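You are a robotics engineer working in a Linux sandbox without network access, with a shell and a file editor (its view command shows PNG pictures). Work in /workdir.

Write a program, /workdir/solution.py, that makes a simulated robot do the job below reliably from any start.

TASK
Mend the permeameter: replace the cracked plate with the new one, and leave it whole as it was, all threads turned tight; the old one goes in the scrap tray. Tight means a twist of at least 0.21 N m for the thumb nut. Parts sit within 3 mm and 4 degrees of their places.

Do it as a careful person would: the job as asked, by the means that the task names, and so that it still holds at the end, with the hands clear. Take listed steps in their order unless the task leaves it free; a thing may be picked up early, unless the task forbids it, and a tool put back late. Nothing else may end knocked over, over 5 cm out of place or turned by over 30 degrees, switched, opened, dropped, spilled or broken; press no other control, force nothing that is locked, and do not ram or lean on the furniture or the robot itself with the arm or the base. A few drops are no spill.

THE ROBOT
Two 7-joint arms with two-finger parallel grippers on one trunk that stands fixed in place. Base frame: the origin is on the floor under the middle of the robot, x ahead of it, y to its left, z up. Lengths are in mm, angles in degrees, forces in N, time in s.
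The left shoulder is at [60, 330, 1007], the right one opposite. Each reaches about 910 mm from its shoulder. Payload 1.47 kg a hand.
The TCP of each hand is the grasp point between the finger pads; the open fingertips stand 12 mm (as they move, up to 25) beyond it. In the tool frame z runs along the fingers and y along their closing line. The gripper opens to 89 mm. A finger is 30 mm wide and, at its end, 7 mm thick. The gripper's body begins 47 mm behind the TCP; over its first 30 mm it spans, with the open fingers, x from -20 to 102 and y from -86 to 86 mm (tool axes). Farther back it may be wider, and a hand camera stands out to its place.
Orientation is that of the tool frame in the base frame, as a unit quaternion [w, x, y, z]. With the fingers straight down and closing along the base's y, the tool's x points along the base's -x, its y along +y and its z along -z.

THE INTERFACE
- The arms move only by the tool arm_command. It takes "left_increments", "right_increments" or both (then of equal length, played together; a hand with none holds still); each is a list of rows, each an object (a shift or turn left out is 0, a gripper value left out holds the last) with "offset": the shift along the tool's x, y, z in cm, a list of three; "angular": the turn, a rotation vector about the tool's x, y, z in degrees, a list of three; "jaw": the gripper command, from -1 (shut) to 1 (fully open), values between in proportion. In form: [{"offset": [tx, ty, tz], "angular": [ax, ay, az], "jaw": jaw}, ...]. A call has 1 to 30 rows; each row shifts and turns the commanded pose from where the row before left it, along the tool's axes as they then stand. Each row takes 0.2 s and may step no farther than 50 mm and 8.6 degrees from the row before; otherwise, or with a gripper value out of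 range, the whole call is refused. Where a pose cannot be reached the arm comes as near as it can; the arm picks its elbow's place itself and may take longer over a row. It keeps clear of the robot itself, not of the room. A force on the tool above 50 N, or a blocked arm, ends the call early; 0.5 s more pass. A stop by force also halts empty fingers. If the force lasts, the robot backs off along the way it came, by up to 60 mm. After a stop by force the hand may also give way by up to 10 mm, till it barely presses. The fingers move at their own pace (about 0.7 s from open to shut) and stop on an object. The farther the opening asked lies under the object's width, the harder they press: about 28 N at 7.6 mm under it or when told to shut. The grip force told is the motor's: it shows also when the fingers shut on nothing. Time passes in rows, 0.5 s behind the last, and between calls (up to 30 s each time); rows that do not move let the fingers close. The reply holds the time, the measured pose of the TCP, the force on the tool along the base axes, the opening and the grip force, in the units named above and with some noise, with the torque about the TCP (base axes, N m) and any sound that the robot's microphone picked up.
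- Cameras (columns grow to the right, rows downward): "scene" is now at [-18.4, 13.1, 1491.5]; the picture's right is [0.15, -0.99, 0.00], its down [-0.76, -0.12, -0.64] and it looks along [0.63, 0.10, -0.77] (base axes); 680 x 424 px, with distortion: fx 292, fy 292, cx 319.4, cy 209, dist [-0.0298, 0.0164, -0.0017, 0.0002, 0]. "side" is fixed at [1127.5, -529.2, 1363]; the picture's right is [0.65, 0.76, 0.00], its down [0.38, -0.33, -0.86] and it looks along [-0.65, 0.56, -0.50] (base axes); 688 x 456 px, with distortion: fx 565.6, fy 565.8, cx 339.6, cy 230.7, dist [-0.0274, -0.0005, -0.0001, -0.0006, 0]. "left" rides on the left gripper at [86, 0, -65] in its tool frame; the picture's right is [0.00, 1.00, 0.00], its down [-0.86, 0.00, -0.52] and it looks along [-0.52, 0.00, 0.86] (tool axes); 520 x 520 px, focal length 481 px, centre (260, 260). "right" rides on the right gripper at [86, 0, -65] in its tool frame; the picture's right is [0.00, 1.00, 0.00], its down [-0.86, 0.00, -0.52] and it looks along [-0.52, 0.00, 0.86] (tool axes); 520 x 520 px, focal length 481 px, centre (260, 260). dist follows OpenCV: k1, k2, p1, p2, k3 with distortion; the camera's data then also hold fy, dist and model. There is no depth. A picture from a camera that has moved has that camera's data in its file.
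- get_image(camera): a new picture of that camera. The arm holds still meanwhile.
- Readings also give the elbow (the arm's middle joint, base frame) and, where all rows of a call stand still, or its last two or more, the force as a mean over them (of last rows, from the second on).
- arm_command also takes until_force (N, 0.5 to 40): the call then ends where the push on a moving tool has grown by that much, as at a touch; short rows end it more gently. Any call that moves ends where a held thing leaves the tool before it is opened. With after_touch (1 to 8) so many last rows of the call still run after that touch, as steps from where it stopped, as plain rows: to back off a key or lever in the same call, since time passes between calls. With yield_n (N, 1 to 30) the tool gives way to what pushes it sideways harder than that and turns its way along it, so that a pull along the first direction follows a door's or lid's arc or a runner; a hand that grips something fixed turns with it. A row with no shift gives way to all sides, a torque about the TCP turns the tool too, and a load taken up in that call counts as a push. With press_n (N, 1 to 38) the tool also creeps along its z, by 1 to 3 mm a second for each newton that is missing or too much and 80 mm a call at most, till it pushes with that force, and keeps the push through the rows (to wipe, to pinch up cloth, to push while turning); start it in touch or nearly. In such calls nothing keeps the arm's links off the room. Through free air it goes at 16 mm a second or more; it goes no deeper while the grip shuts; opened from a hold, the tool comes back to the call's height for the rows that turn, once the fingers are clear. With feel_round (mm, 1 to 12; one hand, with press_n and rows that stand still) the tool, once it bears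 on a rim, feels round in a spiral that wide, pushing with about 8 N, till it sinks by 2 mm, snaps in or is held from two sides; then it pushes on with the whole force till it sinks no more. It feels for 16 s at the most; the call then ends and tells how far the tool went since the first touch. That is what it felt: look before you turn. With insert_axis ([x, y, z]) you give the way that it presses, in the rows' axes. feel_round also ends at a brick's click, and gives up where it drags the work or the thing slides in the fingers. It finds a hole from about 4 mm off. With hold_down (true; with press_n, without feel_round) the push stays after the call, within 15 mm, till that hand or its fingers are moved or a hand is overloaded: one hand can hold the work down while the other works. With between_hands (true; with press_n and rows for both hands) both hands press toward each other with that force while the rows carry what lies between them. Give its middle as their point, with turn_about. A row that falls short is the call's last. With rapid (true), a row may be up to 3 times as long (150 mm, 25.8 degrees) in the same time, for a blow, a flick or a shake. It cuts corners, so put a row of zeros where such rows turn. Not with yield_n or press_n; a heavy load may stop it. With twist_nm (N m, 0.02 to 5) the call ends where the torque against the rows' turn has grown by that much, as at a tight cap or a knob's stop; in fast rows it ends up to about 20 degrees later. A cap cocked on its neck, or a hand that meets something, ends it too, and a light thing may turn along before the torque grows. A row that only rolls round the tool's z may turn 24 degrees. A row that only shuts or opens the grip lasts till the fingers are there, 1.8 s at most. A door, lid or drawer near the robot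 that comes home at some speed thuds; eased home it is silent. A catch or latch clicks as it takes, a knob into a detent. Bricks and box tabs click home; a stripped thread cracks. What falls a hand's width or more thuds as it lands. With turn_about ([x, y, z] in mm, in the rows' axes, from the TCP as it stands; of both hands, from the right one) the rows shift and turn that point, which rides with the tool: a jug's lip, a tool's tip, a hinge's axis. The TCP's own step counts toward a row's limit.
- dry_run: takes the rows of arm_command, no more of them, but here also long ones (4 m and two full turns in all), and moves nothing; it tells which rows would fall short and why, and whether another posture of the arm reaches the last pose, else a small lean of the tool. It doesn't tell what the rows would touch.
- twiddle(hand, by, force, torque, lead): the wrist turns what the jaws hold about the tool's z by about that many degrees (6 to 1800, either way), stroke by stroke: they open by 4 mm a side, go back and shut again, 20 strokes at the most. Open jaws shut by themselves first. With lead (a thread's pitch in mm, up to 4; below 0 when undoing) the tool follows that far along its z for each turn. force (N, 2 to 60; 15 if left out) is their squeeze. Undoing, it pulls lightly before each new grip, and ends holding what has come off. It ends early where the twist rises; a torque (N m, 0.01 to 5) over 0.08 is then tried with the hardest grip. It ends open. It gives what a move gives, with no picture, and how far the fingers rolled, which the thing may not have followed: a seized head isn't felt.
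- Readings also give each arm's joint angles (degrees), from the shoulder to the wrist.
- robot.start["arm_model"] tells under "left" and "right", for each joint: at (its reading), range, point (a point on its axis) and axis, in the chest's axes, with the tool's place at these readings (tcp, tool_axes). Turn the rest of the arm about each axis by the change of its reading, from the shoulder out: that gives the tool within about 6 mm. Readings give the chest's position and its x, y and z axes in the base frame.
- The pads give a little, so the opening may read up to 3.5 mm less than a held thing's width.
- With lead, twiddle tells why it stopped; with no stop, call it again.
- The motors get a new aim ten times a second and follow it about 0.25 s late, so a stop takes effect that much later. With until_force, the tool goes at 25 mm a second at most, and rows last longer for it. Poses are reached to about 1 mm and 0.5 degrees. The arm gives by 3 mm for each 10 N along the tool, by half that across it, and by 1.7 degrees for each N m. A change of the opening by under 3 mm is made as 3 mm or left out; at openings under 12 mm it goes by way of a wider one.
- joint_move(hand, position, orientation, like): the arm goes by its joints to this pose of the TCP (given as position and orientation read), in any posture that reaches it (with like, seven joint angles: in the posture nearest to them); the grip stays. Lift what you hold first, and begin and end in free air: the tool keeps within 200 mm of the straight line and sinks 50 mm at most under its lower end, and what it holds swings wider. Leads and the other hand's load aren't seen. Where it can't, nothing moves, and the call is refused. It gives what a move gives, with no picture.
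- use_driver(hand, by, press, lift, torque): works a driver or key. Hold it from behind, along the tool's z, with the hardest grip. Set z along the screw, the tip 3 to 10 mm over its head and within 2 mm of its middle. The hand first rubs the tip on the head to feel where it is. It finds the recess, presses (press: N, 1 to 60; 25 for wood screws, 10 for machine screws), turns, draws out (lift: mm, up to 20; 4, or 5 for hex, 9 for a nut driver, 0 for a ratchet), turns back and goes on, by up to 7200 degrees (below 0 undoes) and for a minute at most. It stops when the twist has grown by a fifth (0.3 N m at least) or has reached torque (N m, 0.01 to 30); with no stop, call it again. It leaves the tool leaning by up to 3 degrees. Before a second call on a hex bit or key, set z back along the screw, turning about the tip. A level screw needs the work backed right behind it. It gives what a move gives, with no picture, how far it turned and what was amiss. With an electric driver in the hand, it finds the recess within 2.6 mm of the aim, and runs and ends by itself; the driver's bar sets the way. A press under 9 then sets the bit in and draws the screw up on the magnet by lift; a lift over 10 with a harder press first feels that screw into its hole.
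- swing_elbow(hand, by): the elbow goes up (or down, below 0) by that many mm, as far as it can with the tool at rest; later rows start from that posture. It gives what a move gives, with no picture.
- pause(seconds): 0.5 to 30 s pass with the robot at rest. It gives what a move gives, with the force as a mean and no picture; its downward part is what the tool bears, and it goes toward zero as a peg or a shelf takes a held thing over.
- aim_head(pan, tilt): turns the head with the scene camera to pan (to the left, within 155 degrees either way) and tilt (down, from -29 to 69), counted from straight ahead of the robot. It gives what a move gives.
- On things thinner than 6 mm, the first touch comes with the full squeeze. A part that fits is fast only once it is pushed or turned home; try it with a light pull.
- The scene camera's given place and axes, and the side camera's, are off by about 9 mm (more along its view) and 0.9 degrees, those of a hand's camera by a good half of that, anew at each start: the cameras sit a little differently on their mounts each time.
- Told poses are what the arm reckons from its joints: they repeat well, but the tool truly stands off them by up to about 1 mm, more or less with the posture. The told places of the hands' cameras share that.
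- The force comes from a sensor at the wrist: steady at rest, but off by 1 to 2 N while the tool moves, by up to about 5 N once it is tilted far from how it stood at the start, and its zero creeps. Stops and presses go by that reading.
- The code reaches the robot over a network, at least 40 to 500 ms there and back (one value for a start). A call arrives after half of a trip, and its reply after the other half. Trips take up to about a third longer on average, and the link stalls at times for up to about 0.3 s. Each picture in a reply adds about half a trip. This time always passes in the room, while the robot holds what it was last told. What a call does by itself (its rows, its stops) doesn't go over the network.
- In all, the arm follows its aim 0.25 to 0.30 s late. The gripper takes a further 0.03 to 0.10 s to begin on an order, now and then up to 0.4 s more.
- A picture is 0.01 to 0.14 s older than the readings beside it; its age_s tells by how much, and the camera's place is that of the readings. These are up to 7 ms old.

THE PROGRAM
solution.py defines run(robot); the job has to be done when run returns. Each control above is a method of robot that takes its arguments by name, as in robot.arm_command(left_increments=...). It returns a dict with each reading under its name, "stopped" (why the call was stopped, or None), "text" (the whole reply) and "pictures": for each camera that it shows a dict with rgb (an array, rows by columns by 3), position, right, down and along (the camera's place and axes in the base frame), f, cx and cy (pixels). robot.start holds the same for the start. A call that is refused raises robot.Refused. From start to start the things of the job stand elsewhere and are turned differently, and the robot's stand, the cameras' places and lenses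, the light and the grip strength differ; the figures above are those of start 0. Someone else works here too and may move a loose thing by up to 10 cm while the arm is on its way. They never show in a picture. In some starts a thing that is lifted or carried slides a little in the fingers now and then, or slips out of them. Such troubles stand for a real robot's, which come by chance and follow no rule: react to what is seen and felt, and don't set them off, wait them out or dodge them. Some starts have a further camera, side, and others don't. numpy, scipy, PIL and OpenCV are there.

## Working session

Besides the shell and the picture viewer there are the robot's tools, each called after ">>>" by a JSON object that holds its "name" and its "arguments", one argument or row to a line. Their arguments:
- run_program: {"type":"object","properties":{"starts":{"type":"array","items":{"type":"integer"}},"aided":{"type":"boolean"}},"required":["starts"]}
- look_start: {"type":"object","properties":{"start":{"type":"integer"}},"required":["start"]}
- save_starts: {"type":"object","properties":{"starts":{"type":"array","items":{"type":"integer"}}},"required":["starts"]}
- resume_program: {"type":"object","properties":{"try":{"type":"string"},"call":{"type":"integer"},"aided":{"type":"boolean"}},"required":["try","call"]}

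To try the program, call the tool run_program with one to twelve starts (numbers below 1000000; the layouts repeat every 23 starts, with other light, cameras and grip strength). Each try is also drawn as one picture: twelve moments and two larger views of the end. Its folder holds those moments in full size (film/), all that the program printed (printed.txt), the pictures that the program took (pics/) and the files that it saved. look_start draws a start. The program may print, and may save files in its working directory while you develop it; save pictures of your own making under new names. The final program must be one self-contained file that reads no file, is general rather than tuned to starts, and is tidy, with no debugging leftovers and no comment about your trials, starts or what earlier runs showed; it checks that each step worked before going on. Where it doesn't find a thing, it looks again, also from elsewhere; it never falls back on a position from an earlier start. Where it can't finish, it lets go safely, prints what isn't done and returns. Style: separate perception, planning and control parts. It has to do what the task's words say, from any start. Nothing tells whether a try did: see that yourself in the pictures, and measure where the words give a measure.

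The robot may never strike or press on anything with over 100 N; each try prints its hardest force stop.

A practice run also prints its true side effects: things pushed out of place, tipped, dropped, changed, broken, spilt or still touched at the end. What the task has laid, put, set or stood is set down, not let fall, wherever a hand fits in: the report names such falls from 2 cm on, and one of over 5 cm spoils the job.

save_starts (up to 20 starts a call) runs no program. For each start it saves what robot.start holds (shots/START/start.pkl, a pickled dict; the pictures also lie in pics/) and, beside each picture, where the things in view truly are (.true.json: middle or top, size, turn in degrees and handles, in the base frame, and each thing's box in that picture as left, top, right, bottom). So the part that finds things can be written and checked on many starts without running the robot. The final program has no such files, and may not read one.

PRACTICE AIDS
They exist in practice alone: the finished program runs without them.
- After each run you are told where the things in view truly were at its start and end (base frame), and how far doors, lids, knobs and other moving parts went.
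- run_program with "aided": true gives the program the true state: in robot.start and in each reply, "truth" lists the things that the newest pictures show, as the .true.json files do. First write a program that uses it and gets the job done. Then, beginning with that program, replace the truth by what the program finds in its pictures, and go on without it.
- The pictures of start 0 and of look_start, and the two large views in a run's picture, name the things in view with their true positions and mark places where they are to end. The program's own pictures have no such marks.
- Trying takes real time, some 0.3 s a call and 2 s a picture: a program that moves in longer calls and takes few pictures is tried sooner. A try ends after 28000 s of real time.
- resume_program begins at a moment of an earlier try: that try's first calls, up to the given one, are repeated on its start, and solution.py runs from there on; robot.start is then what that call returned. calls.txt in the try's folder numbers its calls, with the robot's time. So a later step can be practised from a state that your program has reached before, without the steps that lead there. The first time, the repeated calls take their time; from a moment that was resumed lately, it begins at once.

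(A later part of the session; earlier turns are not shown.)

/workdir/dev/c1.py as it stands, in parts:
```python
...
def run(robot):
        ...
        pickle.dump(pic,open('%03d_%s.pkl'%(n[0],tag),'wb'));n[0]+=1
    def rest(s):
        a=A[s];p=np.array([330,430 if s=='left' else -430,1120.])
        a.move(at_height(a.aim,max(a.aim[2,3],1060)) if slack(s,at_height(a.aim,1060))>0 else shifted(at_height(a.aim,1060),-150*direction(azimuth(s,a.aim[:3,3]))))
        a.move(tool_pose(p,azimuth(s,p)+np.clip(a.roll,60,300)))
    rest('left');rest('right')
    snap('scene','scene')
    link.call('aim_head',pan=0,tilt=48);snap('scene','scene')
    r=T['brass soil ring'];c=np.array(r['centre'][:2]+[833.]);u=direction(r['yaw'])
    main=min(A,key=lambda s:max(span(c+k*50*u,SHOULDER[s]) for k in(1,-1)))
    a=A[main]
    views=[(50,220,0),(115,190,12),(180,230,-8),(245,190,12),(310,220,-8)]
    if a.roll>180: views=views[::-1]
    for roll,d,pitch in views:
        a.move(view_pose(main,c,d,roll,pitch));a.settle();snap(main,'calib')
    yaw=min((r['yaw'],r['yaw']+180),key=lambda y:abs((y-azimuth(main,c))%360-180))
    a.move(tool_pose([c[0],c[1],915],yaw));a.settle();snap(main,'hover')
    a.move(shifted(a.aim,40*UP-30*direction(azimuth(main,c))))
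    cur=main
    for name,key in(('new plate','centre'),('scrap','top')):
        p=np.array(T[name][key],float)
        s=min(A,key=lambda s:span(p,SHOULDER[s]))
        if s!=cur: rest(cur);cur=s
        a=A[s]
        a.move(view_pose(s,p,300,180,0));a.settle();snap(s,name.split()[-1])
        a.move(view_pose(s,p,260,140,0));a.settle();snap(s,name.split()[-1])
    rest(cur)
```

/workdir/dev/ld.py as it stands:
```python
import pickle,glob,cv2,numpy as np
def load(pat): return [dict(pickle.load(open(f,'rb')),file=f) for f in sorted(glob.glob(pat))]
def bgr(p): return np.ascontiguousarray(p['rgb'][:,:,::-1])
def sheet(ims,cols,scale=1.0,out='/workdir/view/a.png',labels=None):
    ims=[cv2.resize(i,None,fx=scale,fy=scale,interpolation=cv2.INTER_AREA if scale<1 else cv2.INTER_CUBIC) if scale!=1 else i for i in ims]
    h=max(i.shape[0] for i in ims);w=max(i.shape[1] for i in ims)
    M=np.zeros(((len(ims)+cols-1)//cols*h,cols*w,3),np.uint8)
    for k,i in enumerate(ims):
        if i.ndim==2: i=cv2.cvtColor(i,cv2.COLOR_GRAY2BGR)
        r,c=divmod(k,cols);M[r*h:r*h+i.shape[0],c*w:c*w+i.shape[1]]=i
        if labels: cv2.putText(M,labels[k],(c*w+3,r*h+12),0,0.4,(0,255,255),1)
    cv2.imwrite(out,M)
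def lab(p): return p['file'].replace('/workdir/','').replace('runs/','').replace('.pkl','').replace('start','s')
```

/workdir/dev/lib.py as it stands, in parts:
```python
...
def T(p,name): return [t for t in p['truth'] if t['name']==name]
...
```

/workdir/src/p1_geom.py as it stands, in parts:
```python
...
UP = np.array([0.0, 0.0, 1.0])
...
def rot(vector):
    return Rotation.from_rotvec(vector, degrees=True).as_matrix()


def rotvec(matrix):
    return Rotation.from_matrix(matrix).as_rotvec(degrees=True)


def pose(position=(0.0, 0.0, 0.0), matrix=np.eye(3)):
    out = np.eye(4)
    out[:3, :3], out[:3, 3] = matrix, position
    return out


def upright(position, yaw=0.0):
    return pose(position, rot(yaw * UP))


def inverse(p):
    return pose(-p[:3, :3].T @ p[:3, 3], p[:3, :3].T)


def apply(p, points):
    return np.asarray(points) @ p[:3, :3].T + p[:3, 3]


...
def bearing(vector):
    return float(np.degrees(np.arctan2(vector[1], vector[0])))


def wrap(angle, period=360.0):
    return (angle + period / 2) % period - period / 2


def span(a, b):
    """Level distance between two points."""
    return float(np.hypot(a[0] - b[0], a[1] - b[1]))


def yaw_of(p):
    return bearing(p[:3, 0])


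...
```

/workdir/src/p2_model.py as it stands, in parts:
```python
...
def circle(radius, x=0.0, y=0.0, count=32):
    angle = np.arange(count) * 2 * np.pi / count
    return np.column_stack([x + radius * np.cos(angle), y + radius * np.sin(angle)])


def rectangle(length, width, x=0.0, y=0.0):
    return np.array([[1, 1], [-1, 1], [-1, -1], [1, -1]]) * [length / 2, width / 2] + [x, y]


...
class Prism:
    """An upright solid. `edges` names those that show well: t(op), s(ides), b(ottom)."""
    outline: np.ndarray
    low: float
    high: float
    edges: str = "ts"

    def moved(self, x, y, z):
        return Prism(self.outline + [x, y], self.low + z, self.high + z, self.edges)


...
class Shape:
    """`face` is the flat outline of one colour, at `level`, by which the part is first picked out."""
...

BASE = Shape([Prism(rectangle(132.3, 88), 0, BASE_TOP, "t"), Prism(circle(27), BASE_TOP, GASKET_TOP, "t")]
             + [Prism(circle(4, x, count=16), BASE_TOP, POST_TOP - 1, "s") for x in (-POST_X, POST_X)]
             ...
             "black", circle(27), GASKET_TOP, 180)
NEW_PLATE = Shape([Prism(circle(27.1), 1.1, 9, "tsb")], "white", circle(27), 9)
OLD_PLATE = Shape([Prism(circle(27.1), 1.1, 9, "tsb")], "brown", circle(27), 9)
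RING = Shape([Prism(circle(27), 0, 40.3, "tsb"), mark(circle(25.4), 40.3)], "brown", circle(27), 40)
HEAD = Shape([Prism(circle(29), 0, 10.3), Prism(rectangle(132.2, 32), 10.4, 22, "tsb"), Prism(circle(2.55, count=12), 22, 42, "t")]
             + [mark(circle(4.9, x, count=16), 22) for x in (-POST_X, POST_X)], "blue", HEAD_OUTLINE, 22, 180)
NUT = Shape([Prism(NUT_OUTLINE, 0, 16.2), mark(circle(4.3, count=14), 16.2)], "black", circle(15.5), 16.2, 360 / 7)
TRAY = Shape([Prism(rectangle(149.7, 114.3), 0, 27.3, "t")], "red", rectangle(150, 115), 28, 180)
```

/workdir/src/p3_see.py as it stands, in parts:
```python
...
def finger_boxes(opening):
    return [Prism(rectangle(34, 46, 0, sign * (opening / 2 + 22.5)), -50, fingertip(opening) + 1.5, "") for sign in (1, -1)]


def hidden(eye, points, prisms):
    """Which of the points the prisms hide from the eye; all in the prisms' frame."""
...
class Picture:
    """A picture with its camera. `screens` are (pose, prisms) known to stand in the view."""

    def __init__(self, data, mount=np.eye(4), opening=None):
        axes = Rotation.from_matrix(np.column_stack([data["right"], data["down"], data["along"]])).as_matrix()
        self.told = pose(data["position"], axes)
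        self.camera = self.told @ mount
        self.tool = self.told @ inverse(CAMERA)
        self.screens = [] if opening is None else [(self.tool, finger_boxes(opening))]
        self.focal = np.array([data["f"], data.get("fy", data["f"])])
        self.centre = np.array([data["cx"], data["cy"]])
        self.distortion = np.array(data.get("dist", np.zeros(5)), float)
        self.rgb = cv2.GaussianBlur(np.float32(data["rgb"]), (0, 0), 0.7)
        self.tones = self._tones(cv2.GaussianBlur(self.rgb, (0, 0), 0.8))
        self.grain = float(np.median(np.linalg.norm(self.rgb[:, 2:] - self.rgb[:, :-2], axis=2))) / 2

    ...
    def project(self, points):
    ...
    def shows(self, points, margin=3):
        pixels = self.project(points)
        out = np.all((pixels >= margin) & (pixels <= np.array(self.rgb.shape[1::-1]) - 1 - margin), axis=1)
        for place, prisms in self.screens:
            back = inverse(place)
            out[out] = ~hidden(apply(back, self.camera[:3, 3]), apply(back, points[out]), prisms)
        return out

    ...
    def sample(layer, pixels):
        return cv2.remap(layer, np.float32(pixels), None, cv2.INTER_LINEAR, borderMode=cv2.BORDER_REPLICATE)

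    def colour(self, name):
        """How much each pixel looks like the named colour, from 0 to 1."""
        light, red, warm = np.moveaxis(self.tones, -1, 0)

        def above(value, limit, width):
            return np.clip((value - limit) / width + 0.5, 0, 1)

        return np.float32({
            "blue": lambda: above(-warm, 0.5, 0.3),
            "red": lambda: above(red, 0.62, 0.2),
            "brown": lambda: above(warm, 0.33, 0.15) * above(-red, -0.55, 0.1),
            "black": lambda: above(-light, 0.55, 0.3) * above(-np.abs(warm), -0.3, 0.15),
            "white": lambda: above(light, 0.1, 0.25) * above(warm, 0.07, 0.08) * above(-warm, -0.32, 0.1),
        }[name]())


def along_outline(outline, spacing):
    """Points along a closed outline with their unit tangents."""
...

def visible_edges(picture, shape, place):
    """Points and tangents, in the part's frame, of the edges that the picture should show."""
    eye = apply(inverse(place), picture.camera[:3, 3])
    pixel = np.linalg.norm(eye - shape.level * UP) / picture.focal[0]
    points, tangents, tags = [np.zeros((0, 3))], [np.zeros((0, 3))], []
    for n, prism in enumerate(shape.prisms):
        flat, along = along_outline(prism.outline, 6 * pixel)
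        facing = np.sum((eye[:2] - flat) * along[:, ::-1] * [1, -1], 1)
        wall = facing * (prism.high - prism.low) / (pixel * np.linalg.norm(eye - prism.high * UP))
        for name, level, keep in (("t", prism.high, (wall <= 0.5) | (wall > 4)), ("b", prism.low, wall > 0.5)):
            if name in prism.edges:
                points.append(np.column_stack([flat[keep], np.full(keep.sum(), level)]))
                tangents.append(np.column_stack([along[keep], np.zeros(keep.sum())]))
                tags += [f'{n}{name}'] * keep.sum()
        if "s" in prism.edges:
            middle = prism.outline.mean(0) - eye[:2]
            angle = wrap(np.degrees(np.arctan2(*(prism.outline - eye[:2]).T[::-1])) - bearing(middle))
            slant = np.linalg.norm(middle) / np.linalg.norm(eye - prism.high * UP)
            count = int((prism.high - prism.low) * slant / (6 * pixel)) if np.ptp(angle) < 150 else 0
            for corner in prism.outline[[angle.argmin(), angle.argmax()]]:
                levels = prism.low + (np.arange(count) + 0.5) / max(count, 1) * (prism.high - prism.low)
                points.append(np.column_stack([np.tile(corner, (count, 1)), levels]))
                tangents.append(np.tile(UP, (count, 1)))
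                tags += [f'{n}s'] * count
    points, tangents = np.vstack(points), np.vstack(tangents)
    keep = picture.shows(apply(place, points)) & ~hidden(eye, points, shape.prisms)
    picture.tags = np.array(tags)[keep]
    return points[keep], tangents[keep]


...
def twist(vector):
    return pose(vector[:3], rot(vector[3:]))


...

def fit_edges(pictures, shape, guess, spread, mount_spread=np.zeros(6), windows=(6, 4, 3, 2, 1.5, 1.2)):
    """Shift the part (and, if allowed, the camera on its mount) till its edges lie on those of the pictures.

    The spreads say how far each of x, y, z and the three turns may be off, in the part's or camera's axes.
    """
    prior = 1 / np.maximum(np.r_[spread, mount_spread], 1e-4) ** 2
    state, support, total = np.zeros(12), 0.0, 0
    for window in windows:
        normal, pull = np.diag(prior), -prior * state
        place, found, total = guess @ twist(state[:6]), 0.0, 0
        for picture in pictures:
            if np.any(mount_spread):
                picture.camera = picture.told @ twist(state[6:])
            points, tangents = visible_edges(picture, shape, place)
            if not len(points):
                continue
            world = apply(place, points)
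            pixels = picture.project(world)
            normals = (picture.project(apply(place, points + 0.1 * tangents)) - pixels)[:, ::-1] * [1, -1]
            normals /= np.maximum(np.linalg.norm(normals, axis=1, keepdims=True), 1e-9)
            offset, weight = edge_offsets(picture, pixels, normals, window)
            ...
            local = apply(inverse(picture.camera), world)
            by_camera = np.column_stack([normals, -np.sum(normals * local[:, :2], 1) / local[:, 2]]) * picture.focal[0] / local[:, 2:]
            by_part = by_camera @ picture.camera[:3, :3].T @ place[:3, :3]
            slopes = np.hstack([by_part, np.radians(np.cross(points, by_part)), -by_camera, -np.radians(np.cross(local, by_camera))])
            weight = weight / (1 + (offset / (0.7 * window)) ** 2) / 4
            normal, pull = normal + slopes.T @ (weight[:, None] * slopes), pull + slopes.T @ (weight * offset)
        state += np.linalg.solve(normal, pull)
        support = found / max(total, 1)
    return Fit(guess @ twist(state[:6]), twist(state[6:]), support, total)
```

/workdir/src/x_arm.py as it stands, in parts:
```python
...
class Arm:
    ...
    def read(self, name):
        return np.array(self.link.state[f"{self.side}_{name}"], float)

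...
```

```bash
cd /workdir/src && python - <<'E'
exec(open('/workdir/dev/lib.py').read())
import pickle
for s in (0,1,3,4,10,18):
    st=pickle.load(open(f'../shots/{s}/start.pkl','rb'))
    D=load(f'../runs/013_start{s}/0*_calib.pkl')+load(f'../runs/013_start{s}/0*_hover.pkl');h=D[0]['cam']
    w,x,y,z=st[h+'_orientation'];t=pose(st[h+'_position'],Rotation.from_quat([x,y,z,w]).as_matrix())
    print(s,(inverse(t)@Picture(st['pictures'][h]).told)[:3,3],'|',*[(inverse(d['tool'])@Picture(d).told)[:3,3] for d in D])
    print('     ',rotvec((inverse(t@CAMERA)@Picture(st['pictures'][h]).told)[:3,:3]),'|',*[rotvec((inverse(d['tool']@CAMERA)@Picture(d).told)[:3,:3]) for d in D])
E
```

```text
0 [ 85.9   -0.14 -64.6 ] | [ 86.06  -0.24 -64.61] [ 85.99   0.45 -64.31] [ 86.57   0.36 -64.42] [ 86.76   0.02 -64.76] [ 86.54  -0.29 -64.48] [ 86.29   0.54 -64.65]
      [-0.06 -0.05  0.02] | [-0.15  0.05  0.06] [0.03 0.01 0.11] [0.14 0.07 0.07] [ 0.24 -0.08 -0.08] [-0.01 -0.17 -0.02] [ 0.17 -0.04  0.11]
1 [ 85.87  -0.37 -64.67] | [ 85.68   0.04 -64.85] [ 85.97   0.31 -64.8 ] [ 86.22   0.45 -64.65] [ 86.76   0.07 -64.43] [ 86.78  -0.09 -64.5 ] [ 86.7   -0.12 -64.32]
      [ 0.11  0.13 -0.01] | [0.16 0.06 0.03] [ 0.26 -0.04 -0.05] [ 0.1  -0.05 -0.09] [-0.1  -0.05 -0.06] [-0.01  0.12  0.06] [-0.06 -0.04 -0.03]
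3 [ 85.7    0.13 -65.  ] | [ 85.84  -0.64 -64.8 ] [ 86.64  -0.9  -64.98] [ 87.13  -0.33 -64.84] [ 86.48   0.42 -64.67] [ 85.98   0.55 -64.81] [ 86.85   0.49 -64.76]
      [ 0.01  0.07 -0.1 ] | [ 0.03 -0.05 -0.04] [ 0.08  0.01 -0.11] [0.14 0.09 0.01] [0.11 0.16 0.06] [ 0.    0.1  -0.06] [ 0.15  0.01 -0.08]
4 [ 86.4   1.3 -65. ] | [ 86.     1.16 -64.97] [ 85.15   0.03 -64.91] [ 85.91  -0.73 -65.17] [ 86.84  -0.96 -65.44] [ 87.36   0.02 -64.87] [ 87.14  -0.5  -64.89]
      [-0.01 -0.07 -0.01] | [-0.03 -0.04 -0.  ] [ 0.04 -0.04 -0.02] [0.19 0.02 0.08] [0.06 0.04 0.08] [0.06 0.09 0.02] [0.02 0.04 0.06]
10 [ 85.9   -0.47 -64.8 ] | [ 85.93  -0.69 -64.67] [ 85.96   0.17 -64.45] [ 86.19   0.44 -64.55] [ 86.74   0.14 -64.68] [ 86.36   0.21 -64.67] [ 85.95  -0.14 -64.37]
      [ 0.02 -0.02 -0.07] | [ 0.03  0.03 -0.02] [-0.02  0.03  0.07] [0.11 0.07 0.01] [0.16 0.02 0.03] [ 0.09 -0.14 -0.04] [-0.04  0.14  0.08]
18 [ 87.2   0.8 -65.1] | [ 86.59   1.29 -65.25] [ 85.77   0.62 -64.82] [ 85.46  -0.49 -65.02] [ 86.01  -0.9  -65.26] [ 87.2   -0.35 -65.04] [ 85.83   1.19 -64.92]
      [ 0.05 -0.03  0.02] | [ 0.07 -0.07  0.01] [ 0.03 -0.03  0.07] [ 0.07 -0.02  0.01] [ 0.2  -0.05 -0.02] [ 0.11 -0.    0.11] [ 0.   -0.04 -0.02]
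```

```bash
cd /workdir/src && python - <<'E'
s=open('p3_see.py').read()
old=s[s.index('    def __init__(self, data'):s.index('        self.focal =')]
new='''    def __init__(self, data, tcp=None, opening=None, mount=np.eye(4)):
        axes = Rotation.from_matrix(np.column_stack([data["right"], data["down"], data["along"]])).as_matrix()
        self.told, self.screens = pose(data["position"], axes), []
        if tcp is not None:
            self.tool = pose(tcp, axes @ CAMERA[:3, :3].T)
            self.told, self.screens = self.tool @ CAMERA, [(self.tool, finger_boxes(opening))]
        self.camera = self.told @ mount
'''
s=s.replace(old,new)
s=s.replace('''def fit_edges(pictures, shape, guess, spread, mount_spread=np.zeros(6), windows=(6, 4, 3, 2, 1.5, 1.2)):''','''def fit_edges(pictures, shape, guess, spread, mount_spread=np.zeros(6), windows=(8, 6, 4, 3, 2, 1.5, 1.2, 1.2)):''')
s=s.replace('''    state, support, total = np.zeros(12), 0.0, 0
''','''    state, support, total = np.zeros(12), 0.0, 0
    mount = inverse(pictures[0].told) @ pictures[0].camera
''').replace('picture.camera = picture.told @ twist(state[6:])','picture.camera = picture.told @ mount @ twist(state[6:])').replace('twist(state[6:]), support, total)','mount @ twist(state[6:]), support, total)')
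s+='''
def level_grid(middle, reach, step, z):
    """Points of a level square, indexed [y, x]."""
    offsets = np.arange(-reach, reach + step / 2, step)
    x, y = np.meshgrid(middle[0] + offsets, middle[1] + offsets)
    return np.dstack([x, y, np.full_like(x, z)])


def stamp(outline, yaw, step, grow=0.0):
    """A turned outline, grown by a margin, as a mask on a grid."""
    half = int((np.linalg.norm(outline, axis=1).max() + 14) / step) + 1
    corners = outline @ rot(yaw * UP)[:2, :2].T / step + half
    mask = cv2.fillPoly(np.zeros((2 * half + 1,) * 2, np.uint8), [np.int32(np.round(corners * 16))], 1, shift=4)
    return ndimage.distance_transform_edt(mask == 0) * step <= grow


def blobs(picture, shape, floor, middle, reach, count=3):
    """The likeliest places of a part standing at height `floor`, by the colour and outline of its face."""
    step = max(2.0, reach / 100)
    grid = level_grid(middle, reach + 80, step, floor + shape.level)
    seen = np.float32(picture.shows(grid.reshape(-1, 3)).reshape(grid.shape[:2]))
    colour = picture.sample(picture.colour(shape.colour), picture.project(grid)) * seen

    def mean_over(mask):
        kernel = np.float32(mask) / mask.sum()
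        share = cv2.filter2D(seen, -1, kernel, borderType=cv2.BORDER_CONSTANT)
        return cv2.filter2D(colour, -1, kernel, borderType=cv2.BORDER_CONSTANT) / np.maximum(share, 0.2), share

    yaws = np.arange(0, 180, 7.5) if shape.period == 180 else [0.0]
    scores = []
    for yaw in yaws:
        inside, share = mean_over(stamp(shape.face, yaw, step))
        around, _ = mean_over(stamp(shape.face, yaw, step, 12) & ~stamp(shape.face, yaw, step, 2))
        scores.append((inside - around) * np.clip(share / 0.7, 0, 1))
    best, turn = np.max(scores, 0), np.argmax(scores, 0)
    best[np.linalg.norm(grid[..., :2] - middle[:2], axis=2) > reach] = 0
    found = []
    while len(found) < count and best.max() > 0.25:
        cell = np.unravel_index(best.argmax(), best.shape)
        found.append((float(best[cell]), upright(grid[cell] - shape.level * UP, yaws[turn[cell]])))
        best[np.linalg.norm(grid - grid[cell], axis=2) < 1.5 * np.linalg.norm(shape.face, axis=1).min()] = 0
    return found


def purity(picture, shape, place):
    """How much of the part's visible face has the part's colour."""
    flat = np.vstack([along_outline(shape.face, 4.0)[0] * scale for scale in (0.5, 0.65, 0.8)])
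    points = np.column_stack([flat, np.full(len(flat), shape.level)])
    eye = apply(inverse(place), picture.camera[:3, 3])
    points = apply(place, points[picture.shows(apply(place, points)) & ~hidden(eye, points, shape.prisms)])
    if len(points) < 8:
        return 0.0
    return float(picture.sample(picture.colour(shape.colour), picture.project(points)[None]).mean())


def best_fit(picture, shape, guesses, spread):
    """The best of the fits from several guesses, or None if none has both the edges and the colour."""
    if shape is NUT:
        guesses = [guess @ upright((0, 0, 0), turn) for guess in guesses for turn in (0, 17, 34)]
    fits = [fit_edges([picture], shape, guess, spread) for guess in guesses]
    fits = [fit for fit in fits if fit.edges >= 30 and fit.support > 0.62 and purity(picture, shape, fit.place) > 0.55]
    return max(fits, key=lambda fit: fit.support, default=None)


def find(picture, shape, expected, reach, depth=0.3):
    """Where an upright part stands, within `reach` of where it is expected; None if it is not seen.

    `depth` is how far its height may seem to be off.
    """
    spread = [6, 6, depth, 0, 0, 10 if shape.period else 0]
    fit = best_fit(picture, shape, [expected], spread)
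    if fit is None or fit.support < 0.85:
        fits = [fit]
        for _, place in blobs(picture, shape, expected[2, 3], expected[:3, 3], reach):
            hidden_turn = shape.period == 180 and len(shape.face) == len(BASE.face)
            turns = np.arange(0, 180, 10) if hidden_turn else [0]
            fits.append(best_fit(picture, shape, [place @ upright((0, 0, 0), turn) for turn in turns], spread))
        fit = max((f for f in fits if f), key=lambda f: f.support - span(f.place[:3, 3], expected[:3, 3]) / 1000, default=None)
    if fit is None:
        return None
    turn = wrap(yaw_of(fit.place) - yaw_of(expected), shape.period) if shape.period else 0.0
    return upright(fit.place[:3, 3], yaw_of(expected) + turn)


def calibrate(pictures, places, shape):
    """The camera's true seat on the hand, and the part's pose, from views all round and what each of them found."""
    rows = [np.hstack([np.eye(3), -picture.told[:3, :3]]) for picture in pictures] + [np.eye(6)[3:] / 20]
    values = [apply(place, shape.level * UP) for place in places] + [np.zeros(3)]
    solution = np.linalg.lstsq(np.vstack(rows), np.concatenate(values), rcond=None)[0]
    for picture in pictures:
        picture.camera = picture.told @ pose(solution[3:])
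    yaw = yaw_of(places[0]) + np.mean([wrap(yaw_of(place) - yaw_of(places[0]), 180) for place in places])
    return fit_edges(pictures, shape, upright(solution[:3] - shape.level * UP, yaw), [4, 4, 4, 0, 0, 3],
                     [4, 4, 6, 0.6, 0.6, 0.6], windows=(8, 6, 6, 4, 4, 3, 2, 2, 1.5, 1.2, 1.2))


def plain_votes(picture, grid, start):
    """+1 where the picture shows bare top joined to the cells marked `start`, -1 where it shows anything else."""
    pixels = picture.project(grid)
    seen = picture.shows(grid.reshape(-1, 3)).reshape(grid.shape[:2])
    smooth = cv2.GaussianBlur(picture.tones, (0, 0), max(1.0, picture.focal[0] / 240)) * [1, 3, 3]
    slope = np.sqrt(sum(np.sum(np.gradient(smooth, axis=k) ** 2, 2) for k in (0, 1)))
    slope = picture.sample(cv2.dilate(np.float32(slope), np.ones((3, 3))), pixels)
    tones = picture.sample(np.float32(smooth), pixels)
    if not np.any(seen & start):
        return np.zeros(grid.shape[:2])
    like = np.abs(tones - np.median(tones[seen & start], 0)).max(2) < 0.33
    plain = ndimage.binary_opening(seen & like & (slope < 0.006 + 2.2 * np.median(slope[seen & start])), iterations=2)
    labels, _ = ndimage.label(plain)
    joined = np.isin(labels, labels[plain & start])
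    return np.where(joined, 1.0, -1.0) * ndimage.binary_erosion(seen, iterations=3)

'''
open('p3_see.py','w').write(s)
E
cd ../dev; cat >> lib.py <<'E'
def P(d,mount=np.eye(4)):
    if d.get('cam')=='scene': return Picture(d)
    return Picture(d,d['tool'][:3,3] if 'tool' in d else d['tcp'],d['w'],mount)
def mute(ps,z): return [Prism(p.outline,p.low+z,p.high+z,'') for p in ps]
E
cat > /tmp/t4.py <<'E'
exec(open('/workdir/dev/lib.py').read())
import time,pickle
nuts=[Prism(circle(16,x),93,109.2,'') for x in(-50,50)]
C=Shape(list(BASE.prisms)+[p.moved(0,0,71) for p in HEAD.prisms[:3]]+nuts+mute(RING.prisms,31)+mute(OLD_PLATE.prisms,22),'blue',HEAD.face,93,180)
ims=[];M={}
for s in (0,1,3,4,5,6,7,10,14,16,18,20):
    t0=time.time()
    d=load(f'../runs/013_start{s}/001*')[0];p=P(d);h=T(d,'brass soil ring')[0]
    mid=np.array([650,0,740.]);out=[]
    for sh,tr in((C,h['centre']),(NEW_PLATE,(T(d,'new plate') or T(load(f'../runs/013_start{s}/008*')[0],'new plate'))[0]['centre']),(TRAY,T(d,'scrap')[0]['top'])):
        b=blobs(p,sh,740,mid,450,4);out.append(' '.join('%.2f(%.0f)'%(sc,span(pl[:3,3],tr)) for sc,pl in b))
        if sh is C: c0=min(b,key=lambda e:span(e[1][:3,3],tr))[1]
    print(s,' | '.join(out),'%.1fs'%(time.time()-t0))
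    D=load(f'../runs/013_start{s}/*calib.pkl');pics=[P(d) for d in D]
    pl=[find(q,C,c0,60,12) for q in pics]
    if any(x is None for x in pl): print('   MISS',[x is None for x in pl]);continue
    f=calibrate(pics,pl,C);M[s]=(f.mount,f.place)
    print('    ',f.place[:3,3]-(h['centre'][:2]+[740]),'mount',f.mount[:3,3],rotvec(f.mount[:3,:3]),'%.2f'%f.support,'%.1fs'%(time.time()-t0))
    grid=level_grid([700,0],560,4,740);r=np.linalg.norm(grid-f.place[:3,3],axis=2);start=(r>85)&(r<110)
    V=[]
    for q in pics+[p]:
        q.screens.append((f.place,C.prisms));V.append(plain_votes(q,grid,start))
    def show(v): return np.uint8(np.clip(128+60*v,0,255)).T[::-1,::-1]
    top=np.uint8(p.sample(p.rgb,p.project(grid)))[...,::-1].transpose(1,0,2)[::-1,::-1]
    ims+=[np.ascontiguousarray(x[30:250]) for x in(top,show(V[-1]),show(np.sum(V[:-1],0)))]
sheet(ims,6,1.1);pickle.dump(M,open('/tmp/M2.pkl','wb'))
E
python /tmp/t4.py
```

```text
0 0.59(8) 0.32(52) 0.30(392) 0.29(353) | 0.80(20) 0.48(396) 0.45(275) 0.44(367) | 0.74(6) 0.8s
   MISS [False, True, False, True, True]
1 0.59(23) 0.41(207) 0.31(31) | 0.79(14) 0.42(481) 0.41(472) 0.39(553) | 0.82(26) 0.7s
   MISS [False, True, False, False, True]
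3 0.56(17) 0.43(396) 0.35(57) | 0.78(37) 0.51(377) 0.47(254) 0.43(379) | 0.68(12) 0.7s
   MISS [True, True, False, True, False]
4 0.63(12) 0.44(325) 0.31(38) | 0.47(263) 0.44(297) 0.43(515) 0.39(583) | 0.77(10) 0.8s
   MISS [False, True, False, True, False]
5 0.59(18) 0.42(357) 0.31(44) | 0.77(12) 0.45(440) 0.32(432) 0.32(353) | 0.81(15) 0.7s
   MISS [False, True, False, True, False]
6 0.49(13) 0.44(218) 0.28(34) | 0.85(5) 0.47(428) 0.36(442) 0.35(478) | 0.72(2) 0.7s
   MISS [True, True, False, True, False]
7 0.61(8) 0.44(246) 0.33(51) | 0.76(28) 0.49(316) 0.39(420) 0.36(178) | 0.70(17) 0.8s
   MISS [False, True, False, False, False]
10 0.66(22) 0.44(248) 0.30(27) | 0.49(260) 0.47(391) 0.43(295) 0.41(225) | 0.82(27) 0.7s
   MISS [False, False, False, False, True]
14 0.61(8) 0.44(333) 0.34(39) | 0.78(10) 0.42(160) 0.40(268) 0.34(216) | 0.75(8) 0.7s
   MISS [False, False, False, True, True]
16 0.64(27) 0.42(334) 0.33(56) | 0.75(25) 0.47(272) 0.44(359) 0.40(243) | 0.80(25) 0.7s
   MISS [False, True, False, True, True]
18 0.68(34) 0.43(186) 0.33(40) | 0.85(15) 0.48(556) 0.40(413) 0.40(496) | 0.79(30) 0.7s
   MISS [False, False, False, True, False]
20 0.58(34) 0.41(246) 0.32(31) | 0.82(18) 0.49(456) 0.41(472) 0.39(400) | 0.70(39) 0.7s
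   MISS [False, True, False, True, False]Traceback (most recent call last):
  File "/tmp/t4.py", line 26, in <module>
    sheet(ims,6,1.1);pickle.dump(M,open('/tmp/M2.pkl','wb'))
    ~~~~~^^^^^^^^^^^
  File "/workdir/dev/ld.py", line 6, in sheet
    h=max(i.shape[0] for i in ims);w=max(i.shape[1] for i in ims)
ValueError: max() iterable argument is empty
```

View /workdir/view/a.png

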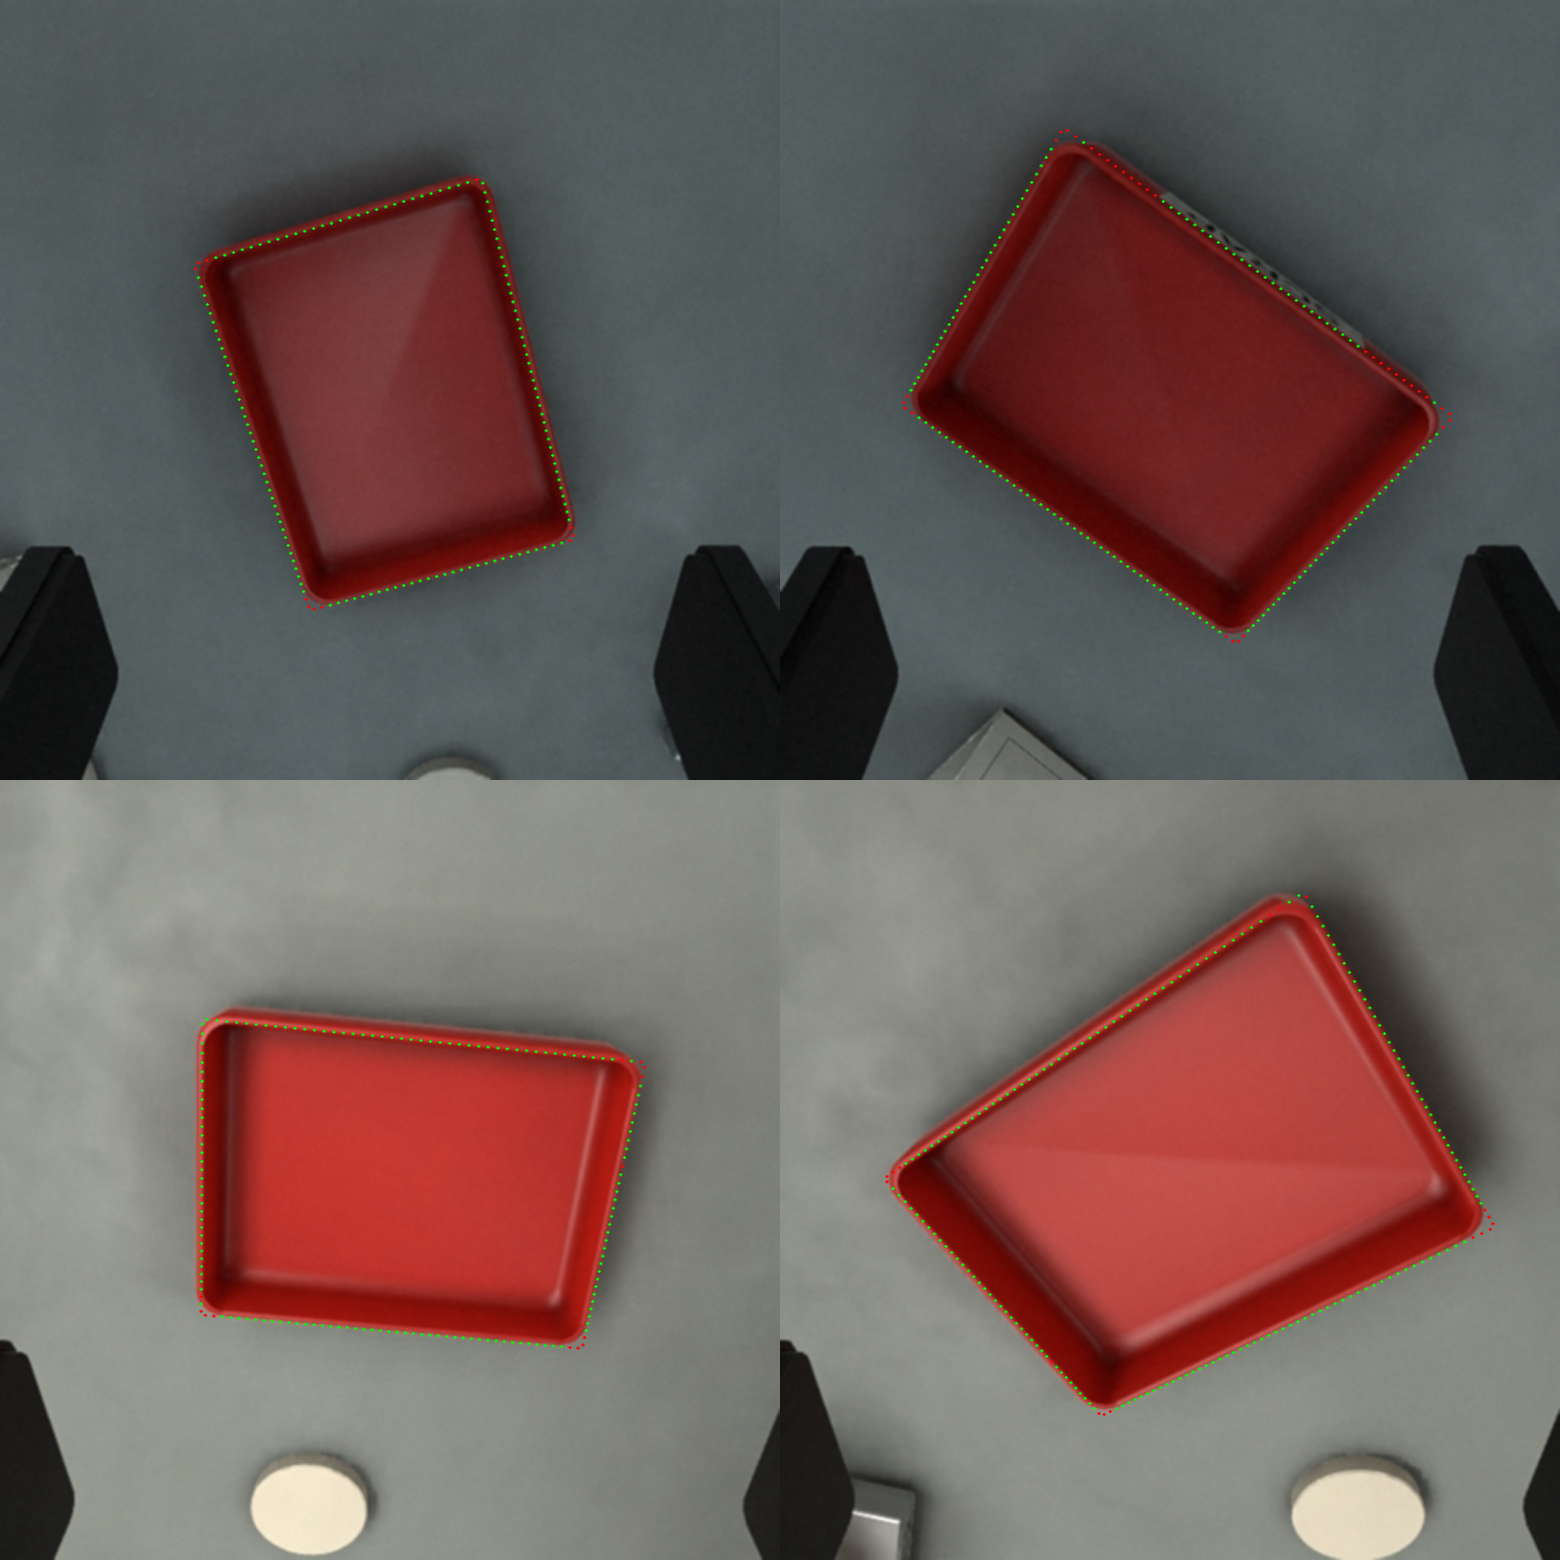

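```bash
cd /workdir/src && python - <<'E'
s=open('p3_see.py').read()
i=s.index('def visible_edges');j=s.index('def level_grid')
s=s[:i]+'''def visible_edges(picture, shape, place, rough=False):
    """Points and tangents, in the part's frame, of the edges that the picture should show.

    If `rough`, only the outline of what has the part's colour.
    """
    eye = apply(inverse(place), picture.camera[:3, 3])
    pixel = np.linalg.norm(eye - shape.level * UP) / picture.focal[0]
    points, tangents, tags = [np.zeros((0, 3))], [np.zeros((0, 3))], []
    for n, prism in enumerate(shape.prisms):
        wanted = prism.edges if not rough else "tsb" if "c" in prism.edges else ""
        flat, along = along_outline(prism.outline, 6 * pixel)
        scale = (prism.high - prism.low) / (pixel * np.linalg.norm(eye - prism.high * UP))
        wall = scale * np.sum((eye[:2] - flat) * along[:, ::-1] * [1, -1], 1)
        for name, level, keep in (("t", prism.high, (wall <= 0.5) | (wall > (np.inf if rough else 4))), ("b", prism.low, wall > 0.5)):
            if name in wanted:
                points.append(np.column_stack([flat[keep], np.full(keep.sum(), level)]))
                tangents.append(np.column_stack([along[keep], np.zeros(keep.sum())]))
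                tags += [f'{n}{name}'] * keep.sum()
        middle = prism.outline.mean(0) - eye[:2]
        angle = wrap(np.degrees(np.arctan2(*(prism.outline - eye[:2]).T[::-1])) - bearing(middle))
        count = int(scale * np.linalg.norm(middle) / 6)
        if "s" in wanted and count and np.ptp(angle) < 150:
            levels = prism.low + (np.arange(count) + 0.5) / count * (prism.high - prism.low)
            for corner, sign in ((angle.argmin(), 1), (angle.argmax(), -1)):
                points.append(np.column_stack([np.tile(prism.outline[corner], (count, 1)), levels]))
                tangents.append(np.tile(sign * UP, (count, 1)))
                tags += [f'{n}s'] * count
    points, tangents = np.vstack(points), np.vstack(tangents)
    keep = picture.shows(apply(place, points)) & ~hidden(eye, points, shape.prisms)
    picture.tags = np.array(tags)[keep]
    return points[keep], tangents[keep]


def edge_offsets(picture, pixels, normals, window, colour=None):
    """Along each outward normal: the way to the likeliest edge within about `window` pixels, and its weight.

    With a colour, only a place where that colour ends counts as an edge.
    """
    steps = np.arange(-np.ceil(2 * window) - 2, np.ceil(2 * window) + 3)
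    line = pixels[:, None] + steps[:, None] * normals[:, None]
    across = (normals[:, ::-1] * [1, -1])[:, None]
    layer = picture.colour(colour) if colour else picture.rgb
    profile = np.mean([picture.sample(layer, line + k * across) for k in (-1.2, 0, 1.2)], 0)
    drop = (profile[:, :-2] - profile[:, 2:]) / 2
    slope, floor = (drop, 0.05) if colour else (np.linalg.norm(drop, axis=2), 1.0 + 1.5 * picture.grain)
    before, peak, after, steps = slope[:, :-2], slope[:, 1:-1], slope[:, 2:], steps[2:-2]
    merit = (peak >= before) * (peak > after) * np.sqrt(np.maximum(peak - floor, 0)) * np.exp(-0.5 * (steps / window) ** 2)
    best = np.arange(len(pixels)), merit.argmax(1)
    bend = np.minimum(before[best] - 2 * peak[best] + after[best], -1e-6)
    offset = steps[best[1]] + np.clip(0.5 * (before[best] - after[best]) / bend, -0.5, 0.5)
    return offset, (merit[best] > 0) * np.clip((peak[best] - floor) / (2 * floor), 0, 1)


def twist(vector):
    return pose(vector[:3], rot(vector[3:]))


@dataclass
class Fit:
    place: np.ndarray
    mount: np.ndarray
    support: float      # the share of the model's edges that were found where they should be
    edges: int


def fit_edges(pictures, shape, guess, spread, mount_spread=np.zeros(6), rough=False):
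    """Shift the part (and, if allowed, the camera on its mount) till its edges lie on those of the pictures.

    The spreads say how far each of x, y, z and the three turns may be off, in the part's or camera's axes.
    A rough guess is first drawn to the outline of the part's colour.
    """
    prior = 1 / np.maximum(np.r_[spread, mount_spread], 1e-4) ** 2
    state, found, total = np.zeros(12), 0, 0
    mount = inverse(pictures[0].told) @ pictures[0].camera
    rounds = [(w, shape.colour) for w in (20, 14, 10, 6, 4)] if rough else [(6, None), (4, None)]
    for window, colour in rounds + [(w, None) for w in (3, 2.5, 2, 1.5, 1.2, 1.2)]:
        normal, pull = np.diag(prior), -prior * state
        place, found, total = guess @ twist(state[:6]), 0, 0
        for picture in pictures:
            picture.camera = picture.told @ mount @ twist(state[6:])
            points, tangents = visible_edges(picture, shape, place, bool(colour))
            if not len(points):
                continue
            world = apply(place, points)
            pixels = picture.project(world)
            normals = (picture.project(apply(place, points + 0.1 * tangents)) - pixels)[:, ::-1] * [-1, 1]
            normals /= np.maximum(np.linalg.norm(normals, axis=1, keepdims=True), 1e-9)
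            offset, weight = edge_offsets(picture, pixels, normals, window, colour)
            found, total = found + np.sum((weight > 0) * (np.abs(offset) < 1.5)), total + len(points)
            picture.dbg = (pixels, normals, offset, weight, points, world)
            local = apply(inverse(picture.camera), world)
            by_camera = np.column_stack([normals, -np.sum(normals * local[:, :2], 1) / local[:, 2]]) * picture.focal[0] / local[:, 2:]
            by_part = by_camera @ picture.camera[:3, :3].T @ place[:3, :3]
            slopes = np.hstack([by_part, np.radians(np.cross(points, by_part)), -by_camera, -np.radians(np.cross(local, by_camera))])
            weight = weight / (1 + (offset / (0.7 * window)) ** 2) / (16 if colour else 4)
            normal, pull = normal + slopes.T @ (weight[:, None] * slopes), pull + slopes.T @ (weight * offset)
        state += np.linalg.solve(normal, pull)
    return Fit(guess @ twist(state[:6]), mount @ twist(state[6:]), found / max(total, 1), total)


'''+s[j:]
s=s.replace('''        light, red, warm = np.moveaxis(self.tones, -1, 0)
''','''        if name in self.colours:
            return self.colours[name]
        light, red, warm = np.moveaxis(self.tones, -1, 0)
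''').replace('        return np.float32({','        self.colours[name] = np.float32({').replace('''        }[name]())
''','''        }[name]())
        return self.colours[name]
''').replace("        self.grain =","        self.colours = {}\n        self.grain =")
s=s.replace('def best_fit(picture, shape, guesses, spread):','def best_fit(picture, shape, guesses, spread, rough=False):').replace('fit_edges([picture], shape, guess, spread) for','fit_edges([picture], shape, guess, spread, rough=rough) for').replace('for turn in turns], spread))','for turn in turns], spread, True))')
s=s.replace(''', windows=(8, 6, 6, 4, 4, 3, 2, 2, 1.5, 1.2, 1.2))''',''', rough=True)''')
open('p3_see.py','w').write(s)
s=open('p2_model.py').read()
s=s.replace('t(op), s(ides), b(ottom)."""','t(op), s(ides), b(ottom); c if it has the part\'s colour."""').replace('GASKET_TOP, "t")','GASKET_TOP, "tc")').replace('9, "tsb")','9, "tsbc")').replace('40.3, "tsb")','40.3, "tsbc")').replace('0, 10.3)','0, 10.3, "tsc")').replace('22, "tsb")','22, "tsbc")').replace('0, 16.2)','0, 16.2, "tsc")').replace('27.3, "t")','27.3, "tc")')
s=s.replace('''TRAY = Shape([Prism(rectangle(149.7, 114.3), 0''','''TRAY_OUTLINE = np.vstack([circle(7, x, y, 12)[[3 * k, 3 * k + 1, 3 * k + 2, (3 * k + 3) % 12]] for k, (x, y) in enumerate(rectangle(135.7, 100.3))])
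TRAY = Shape([Prism(TRAY_OUTLINE, 0''')
open('p2_model.py','w').write(s)
E
cd ../dev; sed -i 's/C=Shape(list(BASE.prisms)/C=Shape([Prism(p.outline,p.low,p.high,p.edges.replace("c","")) for p in BASE.prisms]/' /tmp/t4.py; sed -i "s/^    print(s,' | '.join(out).*//" /tmp/t4.py; python /tmp/t4.py
```

```text
     [-0.06 -0.45  0.49] mount [ 5.07 -2.78  2.79] [0.13 0.29 0.11] 0.90 2.9s
     [0.39 0.19 0.22] mount [-3.22  2.78 17.76] [ 0.5   0.09 -0.67] 0.94 2.8s
     [-0.02  0.05 -0.43] mount [-4.31  2.89 -5.35] [-0.16  0.34 -0.16] 0.97 2.7s
     [ 0.07 -0.41 -0.34] mount [-0.83  1.21  9.51] [0.31 0.45 0.31] 0.97 2.9s
     [ 0.18 -1.12  0.72] mount [-6.73 -0.98 -3.49] [-0.01  0.52 -0.93] 0.97 2.8s
     [-0.49 -1.38 -0.8 ] mount [  3.3    2.26 -10.85] [0.07 0.18 0.78] 0.94 2.8s
     [ 0.42 -0.05 -0.34] mount [-1.24  0.1  13.83] [0.1  0.12 0.02] 0.98 2.9s
     [ 0.2  -0.64 -0.37] mount [-0.32 -0.64 -7.13] [-0.21 -0.07  0.15] 0.97 2.8s
     [-0.16  0.54 -1.23] mount [ -0.97   0.01 -12.57] [ 0.04 -0.11 -0.22] 0.99 2.8s
     [-0.46 -0.15 -1.99] mount [-2.93  0.15  0.26] [0.16 0.49 0.41] 0.97 2.8s
     [-0.49 -0.65 -0.36] mount [-3.43  3.98  7.86] [ 0.06 -0.28 -0.43] 0.98 2.8s
     [ 0.5   0.11 -0.63] mount [ 1.02 -2.31  1.2 ] [-0.1   0.09 -0.38] 0.96 2.7s
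```

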